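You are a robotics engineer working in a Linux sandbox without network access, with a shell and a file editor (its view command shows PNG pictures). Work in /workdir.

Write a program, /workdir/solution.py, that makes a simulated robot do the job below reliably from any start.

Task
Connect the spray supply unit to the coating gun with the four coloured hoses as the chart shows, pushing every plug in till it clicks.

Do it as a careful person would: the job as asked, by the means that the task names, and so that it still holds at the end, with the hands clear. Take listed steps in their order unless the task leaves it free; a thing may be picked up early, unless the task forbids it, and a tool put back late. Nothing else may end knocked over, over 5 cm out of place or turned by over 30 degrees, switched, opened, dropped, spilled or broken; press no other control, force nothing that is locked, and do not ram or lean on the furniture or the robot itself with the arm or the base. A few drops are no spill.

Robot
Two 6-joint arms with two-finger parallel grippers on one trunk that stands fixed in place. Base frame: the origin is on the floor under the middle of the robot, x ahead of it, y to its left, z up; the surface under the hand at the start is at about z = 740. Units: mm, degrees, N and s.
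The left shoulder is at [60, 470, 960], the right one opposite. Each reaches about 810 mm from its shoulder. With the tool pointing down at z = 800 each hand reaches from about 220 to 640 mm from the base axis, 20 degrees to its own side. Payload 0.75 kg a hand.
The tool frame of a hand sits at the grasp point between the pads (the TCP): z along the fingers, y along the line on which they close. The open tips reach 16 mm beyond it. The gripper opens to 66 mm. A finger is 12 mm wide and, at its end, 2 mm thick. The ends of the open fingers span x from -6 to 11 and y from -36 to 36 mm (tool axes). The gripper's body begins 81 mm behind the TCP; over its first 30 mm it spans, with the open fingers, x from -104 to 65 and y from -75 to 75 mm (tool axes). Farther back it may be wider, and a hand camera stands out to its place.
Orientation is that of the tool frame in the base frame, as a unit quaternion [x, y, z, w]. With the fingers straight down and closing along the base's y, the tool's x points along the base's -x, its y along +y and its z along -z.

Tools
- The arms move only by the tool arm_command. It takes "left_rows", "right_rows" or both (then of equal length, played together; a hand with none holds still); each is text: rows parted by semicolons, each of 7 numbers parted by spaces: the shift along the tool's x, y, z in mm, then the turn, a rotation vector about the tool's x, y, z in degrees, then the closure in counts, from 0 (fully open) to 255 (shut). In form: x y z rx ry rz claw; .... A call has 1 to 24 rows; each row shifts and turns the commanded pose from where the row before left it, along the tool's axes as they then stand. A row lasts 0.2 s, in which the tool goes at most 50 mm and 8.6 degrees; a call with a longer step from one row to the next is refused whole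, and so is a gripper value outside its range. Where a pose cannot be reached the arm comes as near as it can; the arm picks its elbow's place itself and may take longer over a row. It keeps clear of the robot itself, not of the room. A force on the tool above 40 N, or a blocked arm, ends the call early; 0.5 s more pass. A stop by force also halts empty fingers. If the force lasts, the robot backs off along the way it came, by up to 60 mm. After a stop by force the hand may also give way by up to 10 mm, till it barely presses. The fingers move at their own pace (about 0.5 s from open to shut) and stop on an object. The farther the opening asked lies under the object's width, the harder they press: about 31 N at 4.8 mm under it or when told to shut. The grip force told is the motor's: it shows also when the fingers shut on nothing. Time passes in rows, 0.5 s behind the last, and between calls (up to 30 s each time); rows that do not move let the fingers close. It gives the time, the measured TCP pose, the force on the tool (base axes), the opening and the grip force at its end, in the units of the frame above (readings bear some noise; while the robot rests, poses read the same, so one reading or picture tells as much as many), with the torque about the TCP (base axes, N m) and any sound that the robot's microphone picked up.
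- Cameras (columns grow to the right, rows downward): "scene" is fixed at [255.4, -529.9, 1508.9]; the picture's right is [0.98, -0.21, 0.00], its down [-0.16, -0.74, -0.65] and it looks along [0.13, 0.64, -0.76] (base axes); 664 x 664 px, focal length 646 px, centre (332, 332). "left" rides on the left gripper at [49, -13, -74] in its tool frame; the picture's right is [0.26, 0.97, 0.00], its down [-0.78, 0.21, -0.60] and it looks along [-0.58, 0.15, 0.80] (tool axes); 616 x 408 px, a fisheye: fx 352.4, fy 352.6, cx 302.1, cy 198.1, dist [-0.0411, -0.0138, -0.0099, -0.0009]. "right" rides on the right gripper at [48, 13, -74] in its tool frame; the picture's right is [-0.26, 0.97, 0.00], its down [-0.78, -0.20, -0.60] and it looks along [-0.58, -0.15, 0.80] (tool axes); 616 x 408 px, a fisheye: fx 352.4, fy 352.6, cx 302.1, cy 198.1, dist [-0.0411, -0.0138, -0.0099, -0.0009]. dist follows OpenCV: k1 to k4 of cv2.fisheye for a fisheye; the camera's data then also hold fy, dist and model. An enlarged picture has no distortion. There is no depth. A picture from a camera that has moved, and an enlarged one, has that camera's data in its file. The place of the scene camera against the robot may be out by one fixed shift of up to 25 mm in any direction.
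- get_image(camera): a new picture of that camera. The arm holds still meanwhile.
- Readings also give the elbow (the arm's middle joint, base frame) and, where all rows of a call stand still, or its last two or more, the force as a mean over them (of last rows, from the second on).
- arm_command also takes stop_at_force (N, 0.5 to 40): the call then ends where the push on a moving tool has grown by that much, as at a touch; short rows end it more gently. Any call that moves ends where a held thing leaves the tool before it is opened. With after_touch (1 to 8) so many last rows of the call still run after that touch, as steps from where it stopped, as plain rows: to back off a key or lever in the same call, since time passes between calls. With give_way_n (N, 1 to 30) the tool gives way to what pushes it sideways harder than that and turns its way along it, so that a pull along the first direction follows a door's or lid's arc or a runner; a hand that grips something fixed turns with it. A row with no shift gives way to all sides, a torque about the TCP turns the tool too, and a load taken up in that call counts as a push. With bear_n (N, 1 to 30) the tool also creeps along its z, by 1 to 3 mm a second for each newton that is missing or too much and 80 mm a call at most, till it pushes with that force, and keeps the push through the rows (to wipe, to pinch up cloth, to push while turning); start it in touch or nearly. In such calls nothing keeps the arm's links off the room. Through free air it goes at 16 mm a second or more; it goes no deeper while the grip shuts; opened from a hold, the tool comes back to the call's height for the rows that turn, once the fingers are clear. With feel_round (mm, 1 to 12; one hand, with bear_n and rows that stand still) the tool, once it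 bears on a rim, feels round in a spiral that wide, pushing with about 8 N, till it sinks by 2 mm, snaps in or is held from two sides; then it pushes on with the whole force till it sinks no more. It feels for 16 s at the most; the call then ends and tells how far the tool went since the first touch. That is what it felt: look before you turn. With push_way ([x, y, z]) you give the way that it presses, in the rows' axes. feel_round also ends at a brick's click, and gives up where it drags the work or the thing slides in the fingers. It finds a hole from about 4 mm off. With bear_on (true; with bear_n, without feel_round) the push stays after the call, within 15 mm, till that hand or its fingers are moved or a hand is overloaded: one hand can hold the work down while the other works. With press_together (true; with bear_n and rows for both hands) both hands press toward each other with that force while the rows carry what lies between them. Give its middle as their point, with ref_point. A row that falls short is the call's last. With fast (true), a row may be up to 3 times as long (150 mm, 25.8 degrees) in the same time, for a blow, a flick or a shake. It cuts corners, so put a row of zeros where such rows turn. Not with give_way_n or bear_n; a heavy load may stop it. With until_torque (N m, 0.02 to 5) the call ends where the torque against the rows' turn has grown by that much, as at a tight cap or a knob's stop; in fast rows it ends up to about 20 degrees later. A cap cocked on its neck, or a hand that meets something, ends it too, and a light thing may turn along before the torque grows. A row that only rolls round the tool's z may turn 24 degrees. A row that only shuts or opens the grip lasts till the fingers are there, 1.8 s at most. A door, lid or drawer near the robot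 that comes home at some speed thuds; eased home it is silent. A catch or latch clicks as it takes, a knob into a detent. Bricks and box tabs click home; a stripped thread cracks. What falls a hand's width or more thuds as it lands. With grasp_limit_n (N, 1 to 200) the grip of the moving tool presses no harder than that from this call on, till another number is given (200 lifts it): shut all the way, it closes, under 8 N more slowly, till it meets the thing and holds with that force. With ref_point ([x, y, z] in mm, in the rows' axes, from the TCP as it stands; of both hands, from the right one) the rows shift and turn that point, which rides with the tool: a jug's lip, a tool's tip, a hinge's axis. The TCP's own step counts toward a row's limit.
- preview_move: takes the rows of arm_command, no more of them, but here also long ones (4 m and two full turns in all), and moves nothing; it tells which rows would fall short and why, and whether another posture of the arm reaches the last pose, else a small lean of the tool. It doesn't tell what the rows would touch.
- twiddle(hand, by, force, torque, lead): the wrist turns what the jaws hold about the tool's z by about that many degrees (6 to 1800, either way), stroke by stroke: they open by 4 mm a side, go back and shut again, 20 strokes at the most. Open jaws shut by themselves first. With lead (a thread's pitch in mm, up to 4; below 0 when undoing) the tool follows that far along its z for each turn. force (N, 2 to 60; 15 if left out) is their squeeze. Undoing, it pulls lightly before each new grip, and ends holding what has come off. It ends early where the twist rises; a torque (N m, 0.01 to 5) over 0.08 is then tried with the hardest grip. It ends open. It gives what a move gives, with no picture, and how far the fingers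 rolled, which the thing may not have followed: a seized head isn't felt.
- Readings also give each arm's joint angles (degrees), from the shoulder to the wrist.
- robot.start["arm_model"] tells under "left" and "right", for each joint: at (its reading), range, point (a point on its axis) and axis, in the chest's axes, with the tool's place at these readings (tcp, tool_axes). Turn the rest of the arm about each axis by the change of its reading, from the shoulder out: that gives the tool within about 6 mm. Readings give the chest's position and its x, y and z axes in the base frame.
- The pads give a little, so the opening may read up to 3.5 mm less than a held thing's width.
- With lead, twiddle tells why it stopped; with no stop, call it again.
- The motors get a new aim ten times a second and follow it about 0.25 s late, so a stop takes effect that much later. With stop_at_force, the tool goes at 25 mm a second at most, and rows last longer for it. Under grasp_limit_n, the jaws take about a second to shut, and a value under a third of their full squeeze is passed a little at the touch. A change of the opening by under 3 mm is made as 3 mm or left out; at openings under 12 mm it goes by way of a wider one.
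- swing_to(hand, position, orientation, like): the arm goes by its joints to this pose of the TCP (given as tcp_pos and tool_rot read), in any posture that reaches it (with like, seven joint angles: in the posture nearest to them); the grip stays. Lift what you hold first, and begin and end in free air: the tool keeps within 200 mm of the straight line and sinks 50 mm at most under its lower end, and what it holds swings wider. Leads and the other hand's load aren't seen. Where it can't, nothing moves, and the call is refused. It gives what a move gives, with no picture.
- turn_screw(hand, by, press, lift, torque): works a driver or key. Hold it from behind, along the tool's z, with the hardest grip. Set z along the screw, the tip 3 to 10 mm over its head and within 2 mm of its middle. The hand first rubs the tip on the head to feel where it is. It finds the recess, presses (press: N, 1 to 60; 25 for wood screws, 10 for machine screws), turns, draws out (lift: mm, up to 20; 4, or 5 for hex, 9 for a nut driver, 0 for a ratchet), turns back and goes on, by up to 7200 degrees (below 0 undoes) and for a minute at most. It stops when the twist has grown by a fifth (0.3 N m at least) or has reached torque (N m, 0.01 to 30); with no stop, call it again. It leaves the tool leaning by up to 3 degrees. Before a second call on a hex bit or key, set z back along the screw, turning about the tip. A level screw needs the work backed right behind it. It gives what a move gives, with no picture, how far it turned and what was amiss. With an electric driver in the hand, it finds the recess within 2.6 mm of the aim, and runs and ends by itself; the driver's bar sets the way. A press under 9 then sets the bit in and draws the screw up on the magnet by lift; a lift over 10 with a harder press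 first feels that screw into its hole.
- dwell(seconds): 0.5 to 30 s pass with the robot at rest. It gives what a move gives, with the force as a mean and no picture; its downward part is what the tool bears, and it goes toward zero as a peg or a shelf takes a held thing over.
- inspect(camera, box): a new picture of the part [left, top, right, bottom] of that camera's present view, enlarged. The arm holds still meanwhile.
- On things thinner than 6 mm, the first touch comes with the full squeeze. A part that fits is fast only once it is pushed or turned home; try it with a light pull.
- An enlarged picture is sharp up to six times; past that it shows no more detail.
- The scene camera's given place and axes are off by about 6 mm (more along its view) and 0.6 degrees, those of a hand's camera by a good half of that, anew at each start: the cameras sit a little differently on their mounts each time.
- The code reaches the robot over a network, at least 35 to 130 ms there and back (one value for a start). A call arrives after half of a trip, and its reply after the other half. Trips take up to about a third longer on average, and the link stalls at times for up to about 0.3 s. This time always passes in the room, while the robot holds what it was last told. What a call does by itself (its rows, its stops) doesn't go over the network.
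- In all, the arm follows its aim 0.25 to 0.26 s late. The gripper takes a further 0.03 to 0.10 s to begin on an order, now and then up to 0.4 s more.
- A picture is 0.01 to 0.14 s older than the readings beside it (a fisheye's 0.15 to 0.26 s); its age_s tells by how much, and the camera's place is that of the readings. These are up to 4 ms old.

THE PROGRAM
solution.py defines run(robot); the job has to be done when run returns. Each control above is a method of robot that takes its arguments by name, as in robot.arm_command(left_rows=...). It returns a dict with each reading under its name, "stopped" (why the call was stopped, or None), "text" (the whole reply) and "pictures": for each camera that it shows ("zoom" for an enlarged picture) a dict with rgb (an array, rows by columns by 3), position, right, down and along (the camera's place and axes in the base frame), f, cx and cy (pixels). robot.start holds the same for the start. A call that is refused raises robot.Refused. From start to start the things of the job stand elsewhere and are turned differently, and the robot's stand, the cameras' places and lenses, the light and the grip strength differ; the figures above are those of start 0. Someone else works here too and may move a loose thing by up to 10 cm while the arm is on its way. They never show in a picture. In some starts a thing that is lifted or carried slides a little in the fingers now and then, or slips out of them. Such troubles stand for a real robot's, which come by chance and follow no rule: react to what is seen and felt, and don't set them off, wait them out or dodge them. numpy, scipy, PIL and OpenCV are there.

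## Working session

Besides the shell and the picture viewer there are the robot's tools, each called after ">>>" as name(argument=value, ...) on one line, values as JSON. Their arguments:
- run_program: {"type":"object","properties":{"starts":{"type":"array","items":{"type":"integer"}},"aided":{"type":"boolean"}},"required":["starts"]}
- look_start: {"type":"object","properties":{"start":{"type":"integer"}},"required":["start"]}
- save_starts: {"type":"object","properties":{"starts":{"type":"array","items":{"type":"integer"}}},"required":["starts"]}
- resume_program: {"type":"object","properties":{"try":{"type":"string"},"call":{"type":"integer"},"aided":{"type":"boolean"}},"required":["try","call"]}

Start 0 reads:
t: 0.0
left_tcp_pos: [320.5, 269.5, 1063.5]
left_tool_rot: [0.0, 1.0, 0.004, -0.003]
left_force: [0.5, 0.8, 0.7]
left_moment: [0.0, 0.0, -0.02]
left_opening: 66.1
left_gripper_force: 0.1
left_joint angles: [37.6, -5.5, 0.0, 95.7, 0.0, 90.3, 37.5]
left_elbow: [84.0, 451.0, 1264.1]
right_tcp_pos: [289.1, -23.3, 1069.7]
right_tool_rot: [0.0, 1.0, -0.006, -0.003]
right_force: [1.2, 2.0, 1.0]
right_moment: [-0.07, 0.04, -0.04]
right_opening: 66.1
right_gripper_force: 0.1
right_joint angles: [62.8, 35.2, 0.0, 35.7, 0.0, 109.9, 62.7]
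right_elbow: [161.1, -273.0, 1171.0]
chest position: [0.1, 0.0, 960.0]
chest axes: [[1.0, 0.0, 0.0], [0.0, 1.0, 0.0], [0.0, 0.0, 1.0]]
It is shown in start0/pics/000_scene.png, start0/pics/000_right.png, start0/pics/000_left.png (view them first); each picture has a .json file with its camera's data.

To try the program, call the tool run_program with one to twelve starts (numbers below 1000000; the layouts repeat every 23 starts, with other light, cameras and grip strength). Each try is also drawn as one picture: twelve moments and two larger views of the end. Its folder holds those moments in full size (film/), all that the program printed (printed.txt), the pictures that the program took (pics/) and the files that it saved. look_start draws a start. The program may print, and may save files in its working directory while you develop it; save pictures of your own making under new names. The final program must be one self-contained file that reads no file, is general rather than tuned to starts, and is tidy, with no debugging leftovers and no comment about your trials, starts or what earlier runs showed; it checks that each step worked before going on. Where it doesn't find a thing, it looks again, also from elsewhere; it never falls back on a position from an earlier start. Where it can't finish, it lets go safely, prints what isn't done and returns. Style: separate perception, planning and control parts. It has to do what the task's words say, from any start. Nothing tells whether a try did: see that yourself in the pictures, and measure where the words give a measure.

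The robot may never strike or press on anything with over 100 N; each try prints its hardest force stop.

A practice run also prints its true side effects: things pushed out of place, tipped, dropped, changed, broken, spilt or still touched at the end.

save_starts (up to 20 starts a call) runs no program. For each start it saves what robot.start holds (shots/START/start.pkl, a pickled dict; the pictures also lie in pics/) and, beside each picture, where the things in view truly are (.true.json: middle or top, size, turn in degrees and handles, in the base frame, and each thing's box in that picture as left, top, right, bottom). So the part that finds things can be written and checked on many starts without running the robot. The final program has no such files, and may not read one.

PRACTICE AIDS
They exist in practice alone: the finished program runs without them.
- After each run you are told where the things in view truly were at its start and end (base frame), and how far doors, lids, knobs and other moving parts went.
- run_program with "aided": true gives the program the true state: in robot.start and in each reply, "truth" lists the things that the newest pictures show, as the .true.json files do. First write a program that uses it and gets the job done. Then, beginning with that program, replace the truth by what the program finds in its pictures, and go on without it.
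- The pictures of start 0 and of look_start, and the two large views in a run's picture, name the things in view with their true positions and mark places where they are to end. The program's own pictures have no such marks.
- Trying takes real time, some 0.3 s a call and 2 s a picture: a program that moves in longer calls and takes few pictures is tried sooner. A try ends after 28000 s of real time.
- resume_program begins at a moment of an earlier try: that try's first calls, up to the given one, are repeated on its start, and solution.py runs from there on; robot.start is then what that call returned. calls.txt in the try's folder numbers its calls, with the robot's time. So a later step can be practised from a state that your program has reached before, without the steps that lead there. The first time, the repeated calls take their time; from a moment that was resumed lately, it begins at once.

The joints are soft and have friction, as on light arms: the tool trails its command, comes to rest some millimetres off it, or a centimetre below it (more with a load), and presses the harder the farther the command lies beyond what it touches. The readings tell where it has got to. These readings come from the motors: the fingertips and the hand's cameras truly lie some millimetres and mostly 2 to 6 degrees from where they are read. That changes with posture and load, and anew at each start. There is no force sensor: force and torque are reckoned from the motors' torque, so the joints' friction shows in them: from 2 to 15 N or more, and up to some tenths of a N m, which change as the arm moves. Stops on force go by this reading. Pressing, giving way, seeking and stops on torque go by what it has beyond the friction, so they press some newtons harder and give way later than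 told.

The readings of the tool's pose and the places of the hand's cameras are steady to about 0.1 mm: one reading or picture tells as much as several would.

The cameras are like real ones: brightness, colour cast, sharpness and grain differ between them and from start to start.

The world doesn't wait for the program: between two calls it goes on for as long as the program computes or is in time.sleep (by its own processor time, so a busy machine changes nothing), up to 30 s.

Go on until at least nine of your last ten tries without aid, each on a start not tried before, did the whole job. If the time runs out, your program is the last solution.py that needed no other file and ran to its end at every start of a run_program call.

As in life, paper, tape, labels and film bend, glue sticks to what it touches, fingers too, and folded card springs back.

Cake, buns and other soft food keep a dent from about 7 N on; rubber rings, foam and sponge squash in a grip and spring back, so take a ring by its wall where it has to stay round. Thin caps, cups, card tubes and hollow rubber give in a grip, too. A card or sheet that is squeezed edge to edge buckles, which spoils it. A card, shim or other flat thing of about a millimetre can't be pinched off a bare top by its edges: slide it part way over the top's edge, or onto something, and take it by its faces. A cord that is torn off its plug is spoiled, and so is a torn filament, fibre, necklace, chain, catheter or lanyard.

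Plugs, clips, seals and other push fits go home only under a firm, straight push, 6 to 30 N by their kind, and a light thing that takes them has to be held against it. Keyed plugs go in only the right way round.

```bash
cd /workdir; ls -laR . | head -50; cat start0/pics/*.json; nproc; free -g; python3 -V
```

```text
.:
total 16
drwxr-xr-x  4 agent agent 4096 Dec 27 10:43 .
drwxr-xr-x 22 root  root  4096 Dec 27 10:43 ..
drwxr-xr-x  2 agent agent 4096 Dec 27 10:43 pics
drwxr-xr-x  3 agent agent 4096 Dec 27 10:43 start0

./pics:
total 8
drwxr-xr-x 2 agent agent 4096 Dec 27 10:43 .
drwxr-xr-x 4 agent agent 4096 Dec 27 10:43 ..

./start0:
total 12
drwxr-xr-x 3 agent agent 4096 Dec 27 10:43 .
drwxr-xr-x 4 agent agent 4096 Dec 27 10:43 ..
drwxr-xr-x 2 agent agent 4096 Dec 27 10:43 pics

./start0/pics:
total 1276
drwxr-xr-x 2 agent agent   4096 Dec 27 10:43 .
drwxr-xr-x 3 agent agent   4096 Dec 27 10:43 ..
-rw-r--r-- 1 agent agent    275 Jan  1  1970 000_left.json
-rw-r--r-- 1 agent agent 356081 Jan  1  1970 000_left.png
-rw-r--r-- 1 agent agent    273 Jan  1  1970 000_right.json
-rw-r--r-- 1 agent agent 317077 Jan  1  1970 000_right.png
-rw-r--r-- 1 agent agent    197 Jan  1  1970 000_scene.json
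-rw-r--r-- 1 agent agent 608824 Jan  1  1970 000_scene.png
{"position": [272.3, 257.3, 1137.7], "right": [-0.2542, 0.9671, 0.0085], "down": [0.7802, 0.1999, 0.5928], "along": [0.5715, 0.1573, -0.8054], "f": 352.4, "cx": 302.1, "cy": 198.1, "fy": 352.6, "dist": [-0.0411, -0.0138, -0.0099, -0.0009], "model": "fisheye", "age_s": 0.155}{"position": [241.7, -9.8, 1144.4], "right": [0.256, 0.9666, -0.0122], "down": [0.7795, -0.1989, 0.594], "along": [0.5717, -0.1616, -0.8044], "f": 352.4, "cx": 302.1, "cy": 198.1, "fy": 352.6, "dist": [-0.0411, -0.0138, -0.0099, -0.0009], "model": "fisheye", "age_s": 0.18}{"position": [255.4, -529.9, 1508.9], "right": [0.9784, -0.2065, 0.0], "down": [-0.1567, -0.7422, -0.6516], "along": [0.1346, 0.6375, -0.7586], "f": 645.9, "cx": 332.0, "cy": 332.0, "age_s": 0.062}2
               total        used        free      shared  buff/cache   available
Mem:               3           0           3           0           0           3
Swap:              0           0           0
Python 3.13.15
```

View /workdir/start0/pics/000_scene.png

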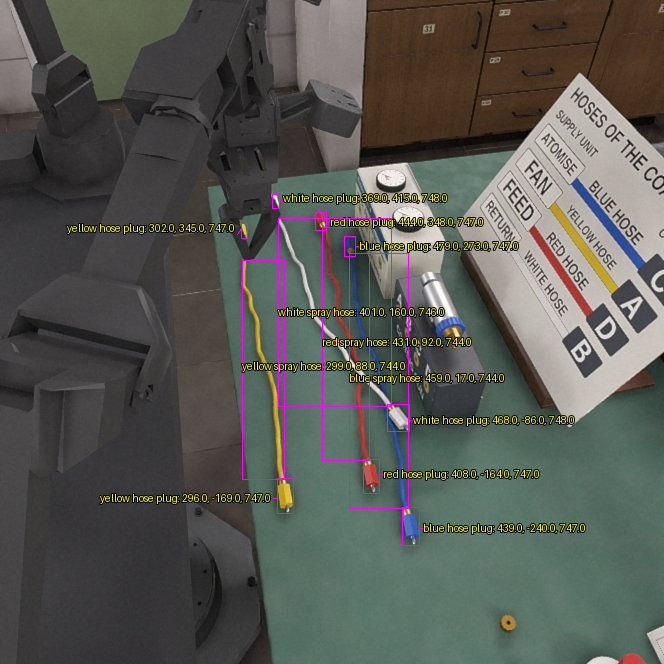

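View /workdir/start0/pics/000_right.png

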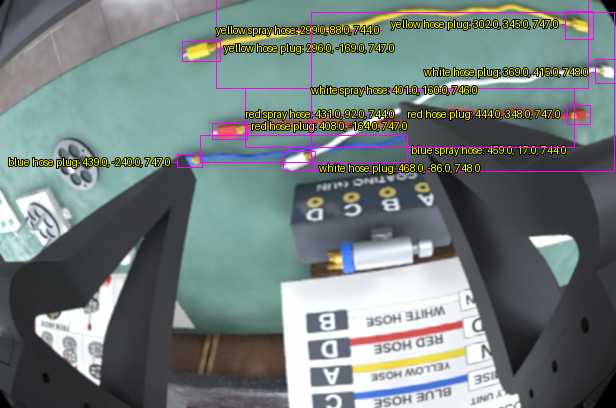

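View /workdir/start0/pics/000_left.png

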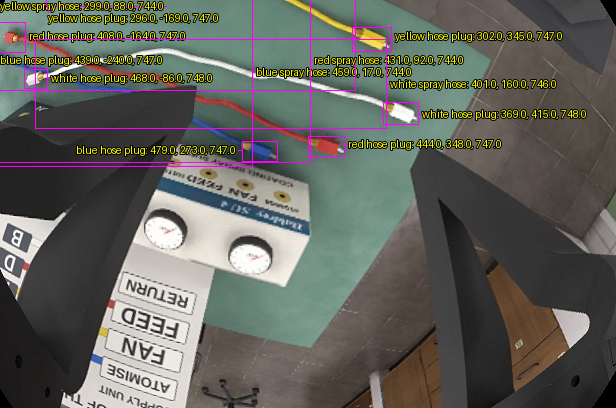

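>>> save_starts(starts=[0,1,2,3,4,5,6,7,8,9,10,11,12,13,14,15,16,17,18,19])

```text
shots/0: start.pkl, pics/000_scene.true.json, pics/000_right.true.json, pics/000_left.true.json
shots/1: start.pkl, pics/000_scene.true.json, pics/000_right.true.json, pics/000_left.true.json
shots/2: start.pkl, pics/000_scene.true.json, pics/000_right.true.json, pics/000_left.true.json
shots/3: start.pkl, pics/000_scene.true.json, pics/000_right.true.json, pics/000_left.true.json
shots/4: start.pkl, pics/000_scene.true.json, pics/000_right.true.json, pics/000_left.true.json
shots/5: start.pkl, pics/000_scene.true.json, pics/000_right.true.json, pics/000_left.true.json
shots/6: start.pkl, pics/000_scene.true.json, pics/000_right.true.json, pics/000_left.true.json
shots/7: start.pkl, pics/000_scene.true.json, pics/000_right.true.json, pics/000_left.true.json
shots/8: start.pkl, pics/000_scene.true.json, pics/000_right.true.json, pics/000_left.true.json
shots/9: start.pkl, pics/000_scene.true.json, pics/000_right.true.json, pics/000_left.true.json
shots/10: start.pkl, pics/000_scene.true.json, pics/000_right.true.json, pics/000_left.true.json
shots/11: start.pkl, pics/000_scene.true.json, pics/000_right.true.json, pics/000_left.true.json
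shots/12: start.pkl, pics/000_scene.true.json, pics/000_right.true.json, pics/000_left.true.json
shots/13: start.pkl, pics/000_scene.true.json, pics/000_right.true.json, pics/000_left.true.json
shots/14: start.pkl, pics/000_scene.true.json, pics/000_right.true.json, pics/000_left.true.json
shots/15: start.pkl, pics/000_scene.true.json, pics/000_right.true.json, pics/000_left.true.json
shots/16: start.pkl, pics/000_scene.true.json, pics/000_right.true.json, pics/000_left.true.json
shots/17: start.pkl, pics/000_scene.true.json, pics/000_right.true.json, pics/000_left.true.json
shots/18: start.pkl, pics/000_scene.true.json, pics/000_right.true.json, pics/000_left.true.json
shots/19: start.pkl, pics/000_scene.true.json, pics/000_right.true.json, pics/000_left.true.json
```

>>> look_start(start=1)

```text
t: 0.0
left_tcp_pos: [338.3, 105.6, 1026.4]
left_tool_rot: [0.0, 1.0, 0.005, -0.003]
left_force: [0.2, -0.3, -0.6]
left_moment: [-0.01, 0.01, -0.02]
left_opening: 66.0
left_gripper_force: 0.1
left_joint angles: [52.7, 20.5, 0.0, 68.3, 0.0, 91.9, 52.6]
left_elbow: [158.0, 342.1, 1220.0]
right_tcp_pos: [313.9, -164.8, 1091.2]
right_tool_rot: [-0.001, 1.0, -0.004, -0.003]
right_force: [0.1, 1.5, -0.5]
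right_moment: [-0.01, 0.0, 0.01]
right_opening: 66.0
right_gripper_force: 0.2
right_joint angles: [50.3, 8.3, 0.0, 73.5, -0.1, 98.8, 50.1]
right_elbow: [125.3, -390.9, 1248.0]
chest position: [0.1, -0.2, 960.0]
chest axes: [[1.0, 0.0, 0.0], [0.0, 1.0, 0.0], [0.0, 0.0, 1.0]]
pictures: runs/002_start1/pics/000_scene.png, runs/002_start1/pics/000_right.png, runs/002_start1/pics/000_left.png
```

```bash
cd /workdir; ls -R shots/0 runs; cat shots/0/pics/000_scene.true.json; echo; python3 -c "
import pickle
d=pickle.load(open('shots/0/start.pkl','rb'))
for k,v in d.items():
    if k=='pictures':
        for c,p in v.items(): print(c,{a:(b if a!='rgb' else b.shape) for a,b in p.items()})
    else: print(k,':',v)
"; pip list 2>/dev/null
```

```text
runs:
002_start1

runs/002_start1:
pics

runs/002_start1/pics:
000_left.json
000_left.png
000_right.json
000_right.png
000_scene.json
000_scene.png

shots/0:
pics
start.pkl

shots/0/pics:
000_left.json
000_left.png
000_left.true.json
000_right.json
000_right.png
000_right.true.json
000_scene.json
000_scene.png
000_scene.true.json
{"time_s": 0.0, "things": [{"name": "blue spray hose", "centre": [459.0, 17.0, 744.0], "corners": [[440.0, -219.0, 747.0], [440.0, -219.0, 747.0], [478.0, 252.0, 747.0], [478.0, 252.0, 747.0]], "top_z": 747.0, "box": [349, 253, 408, 508]}, {"name": "blue hose plug", "centre": [479.0, 273.0, 747.0], "size": [17.0, 15.0, 46.0], "yaw": -5.0, "tilt": 90, "foot_top_z": [740.0, 755.0], "box": [344, 236, 355, 256]}, {"name": "blue hose plug", "centre": [439.0, -240.0, 747.0], "size": [17.0, 15.0, 46.0], "yaw": 176.0, "tilt": 90, "foot_top_z": [740.0, 755.0], "box": [402, 507, 419, 545]}, {"name": "yellow spray hose", "centre": [299.0, 88.0, 744.0], "corners": [[302.0, 324.0, 747.0], [296.0, -148.0, 747.0], [296.0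, -148.0, 747.0], [302.0, 324.0, 747.0]], "top_z": 747.0, "box": [242, 260, 284, 479]}, {"name": "yellow hose plug", "centre": [302.0, 345.0, 747.0], "size": [17.0, 15.0, 46.0], "yaw": -1.0, "tilt": 90, "foot_top_z": [740.0, 755.0], "box": [241, 223, 247, 238]}, {"name": "yellow hose plug", "centre": [296.0, -169.0, 747.0], "size": [17.0, 15.0, 46.0], "yaw": 179.0, "tilt": 90, "foot_top_z": [740.0, 755.0], "box": [277, 478, 293, 513]}, {"name": "red spray hose", "centre": [431.0, 92.0, 744.0], "corners": [[409.0, -143.0, 747.0], [409.0, -143.0, 747.0], [445.0, 328.0, 747.0], [445.0, 328.0, 747.0]], "top_z": 747.0, "box": [322, 227, 369, 460]}, {"name": "red hose plug", "centre": [444.0, 348.0, 747.0], "size": [17.0, 15.0, 46.0], "yaw": 2.0, "tilt": 90, "foot_top_z": [740.0, 755.0], "box": [315, 212, 326, 230]}, {"name": "red hose plug", "centre": [408.0, -164.0, 747.0], "size": [17.0, 15.0, 46.0], "yaw": 177.0, "tilt": 90, "foot_top_z": [740.0, 755.0], "box": [363, 459, 379, 493]}, {"name": "white spray hose", "centre": [401.0, 160.0, 746.0], "corners": [[370.0, 394.0, 747.0], [461.0, -67.0, 748.0], [461.0, -67.0, 748.0], [370.0, 394.0, 747.0]], "top_z": 750.0, "box": [278, 218, 391, 406]}, {"name": "white hose plug", "centre": [369.0, 415.0, 748.0], "size": [17.0, 15.0, 46.0], "yaw": -178.0, "tilt": 94, "foot_top_z": [739.0, 758.0], "box": [272, 194, 279, 208]}, {"name": "white hose plug", "centre": [468.0, -86.0, 748.0], "size": [17.0, 15.0, 46.0], "yaw": 19.0, "tilt": 90, "foot_top_z": [740.0, 755.0], "box": [387, 404, 409, 431]}]}
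stopped : None
text : t: 0.0
left_tcp_pos: [320.5, 269.5, 1063.5]
left_tool_rot: [0.0, 1.0, 0.004, -0.003]
left_force: [0.5, 0.8, 0.7]
left_moment: [0.0, 0.0, -0.02]
left_opening: 66.1
left_gripper_force: 0.1
left_joint angles: [37.6, -5.5, 0.0, 95.7, 0.0, 90.3, 37.5]
left_elbow: [84.0, 451.0, 1264.1]
right_tcp_pos: [289.1, -23.3, 1069.7]
right_tool_rot: [0.0, 1.0, -0.006, -0.003]
right_force: [1.2, 2.0, 1.0]
right_moment: [-0.07, 0.04, -0.04]
right_opening: 66.1
right_gripper_force: 0.1
right_joint angles: [62.8, 35.2, 0.0, 35.7, 0.0, 109.9, 62.7]
right_elbow: [161.1, -273.0, 1171.0]
chest position: [0.1, 0.0, 960.0]
chest axes: [[1.0, 0.0, 0.0], [0.0, 1.0, 0.0], [0.0, 0.0, 1.0]]
t : 0.0
left_tcp_pos : [320.5, 269.5, 1063.5]
left_tool_rot : [0.0, 1.0, 0.004, -0.003]
left_force : [0.5, 0.8, 0.7]
left_moment : [0.0, 0.0, -0.02]
left_opening : 66.1
left_gripper_force : 0.1
left_joint angles : [37.6, -5.5, 0.0, 95.7, 0.0, 90.3, 37.5]
left_elbow : [84.0, 451.0, 1264.1]
right_tcp_pos : [289.1, -23.3, 1069.7]
right_tool_rot : [0.0, 1.0, -0.006, -0.003]
right_force : [1.2, 2.0, 1.0]
right_moment : [-0.07, 0.04, -0.04]
right_opening : 66.1
right_gripper_force : 0.1
right_joint angles : [62.8, 35.2, 0.0, 35.7, 0.0, 109.9, 62.7]
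right_elbow : [161.1, -273.0, 1171.0]
chest position : [0.1, 0.0, 960.0]
chest axes : [[1.0, 0.0, 0.0], [0.0, 1.0, 0.0], [0.0, 0.0, 1.0]]
scene {'position': array([ 255.4, -529.9, 1508.9]), 'right': array([ 0.9784, -0.2065,  0.    ]), 'down': array([-0.1567, -0.7422, -0.6516]), 'along': array([ 0.1346,  0.6375, -0.7586]), 'f': 645.9, 'cx': 332.0, 'cy': 332.0, 'age_s': 0.062, 'rgb': (664, 664, 3)}
right {'position': array([ 241.7,   -9.8, 1144.4]), 'right': array([ 0.256 ,  0.9666, -0.0122]), 'down': array([ 0.7795, -0.1989,  0.594 ]), 'along': array([ 0.5717, -0.1616, -0.8044]), 'f': 352.4, 'cx': 302.1, 'cy': 198.1, 'fy': 352.6, 'dist': array([-0.0411, -0.0138, -0.0099, -0.0009]), 'model': 'fisheye', 'age_s': 0.18, 'rgb': (408, 616, 3)}
left {'position': array([ 272.3,  257.3, 1137.7]), 'right': array([-0.2542,  0.9671,  0.0085]), 'down': array([0.7802, 0.1999, 0.5928]), 'along': array([ 0.5715,  0.1573, -0.8054]), 'f': 352.4, 'cx': 302.1, 'cy': 198.1, 'fy': 352.6, 'dist': array([-0.0411, -0.0138, -0.0099, -0.0009]), 'model': 'fisheye', 'age_s': 0.155, 'rgb': (408, 616, 3)}
arm_model : {'left': {'at': [37.6, -5.5, 0.0, 95.72, -0.03, 90.33, 37.51], 'range': [[-175.0, 175.0], [-104.0, 70.0], [0.0, 0.0], [2.0, 178.0], [-175.0, 175.0], [-105.0, 126.0], [-175.0, 175.0]], 'point': [[60.0, 470.0, -48.0], [60.0, 470.0, 0.0], [60.0, 470.0, 0.0], [84.2, 451.4, 304.3], [242.6, 329.4, 303.6], [321.9, 268.4, 303.2], [321.1, 269.0, 198.4]], 'axis': [[0.0, 0.0, -1.0], [0.6101, 0.7923, 0.0], [0.0, 0.0, 0.0], [0.6101, 0.7923, 0.0], [-0.7923, 0.6101, 0.0039], [0.6101, 0.7923, 0.0005], [0.0074, -0.0063, 1.0]], 'slides': [False, False, False, False, False, False, False], 'tcp': [320.5, 269.6, 103.4], 'tool_axes': [[-1.0, 0.0007, 0.0066], [0.0007, 1.0, 0.0063], [-0.0066, 0.0063, -1.0]]}, 'right':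 {'at': [62.83, 35.15, 0.0, 35.68, 0.04, 109.94, 62.75], 'range': [[-175.0, 175.0], [-104.0, 70.0], [0.0, 0.0], [2.0, 178.0], [-175.0, 175.0], [-105.0, 126.0], [-175.0, 175.0]], 'point': [[60.0, -470.0, -48.1], [60.0, -470.0, 0.0], [60.0, -470.0, 0.0], [161.1, -273.0, 211.0], [247.4, -104.9, 276.7], [290.5, -20.9, 309.5], [289.8, -22.1, 204.8]], 'axis': [[0.0, 0.0, 1.0], [-0.8897, 0.4566, 0.0], [0.0, 0.0, 0.0], [-0.8897, 0.4566, 0.0], [0.4313, 0.8403, 0.3283], [-0.8898, 0.4564, 0.0007], [-0.0068, -0.0118, -0.9999]], 'slides': [False, False, False, False, False, False, False], 'tcp': [289.2, -23.3, 109.8], 'tool_axes': [[-1.0, -0.0009, 0.006], [-0.0009, 0.9999, -0.0117], [-0.006, -0.0118, -0.9999]]}}
```

>>> save_starts(starts=[20,21,22,23,24])

```text
shots/20: start.pkl, pics/000_scene.true.json, pics/000_right.true.json, pics/000_left.true.json
shots/21: start.pkl, pics/000_scene.true.json, pics/000_right.true.json, pics/000_left.true.json
shots/22: start.pkl, pics/000_scene.true.json, pics/000_right.true.json, pics/000_left.true.json
shots/23: start.pkl, pics/000_scene.true.json, pics/000_right.true.json, pics/000_left.true.json
shots/24: start.pkl, pics/000_scene.true.json, pics/000_right.true.json, pics/000_left.true.json
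```

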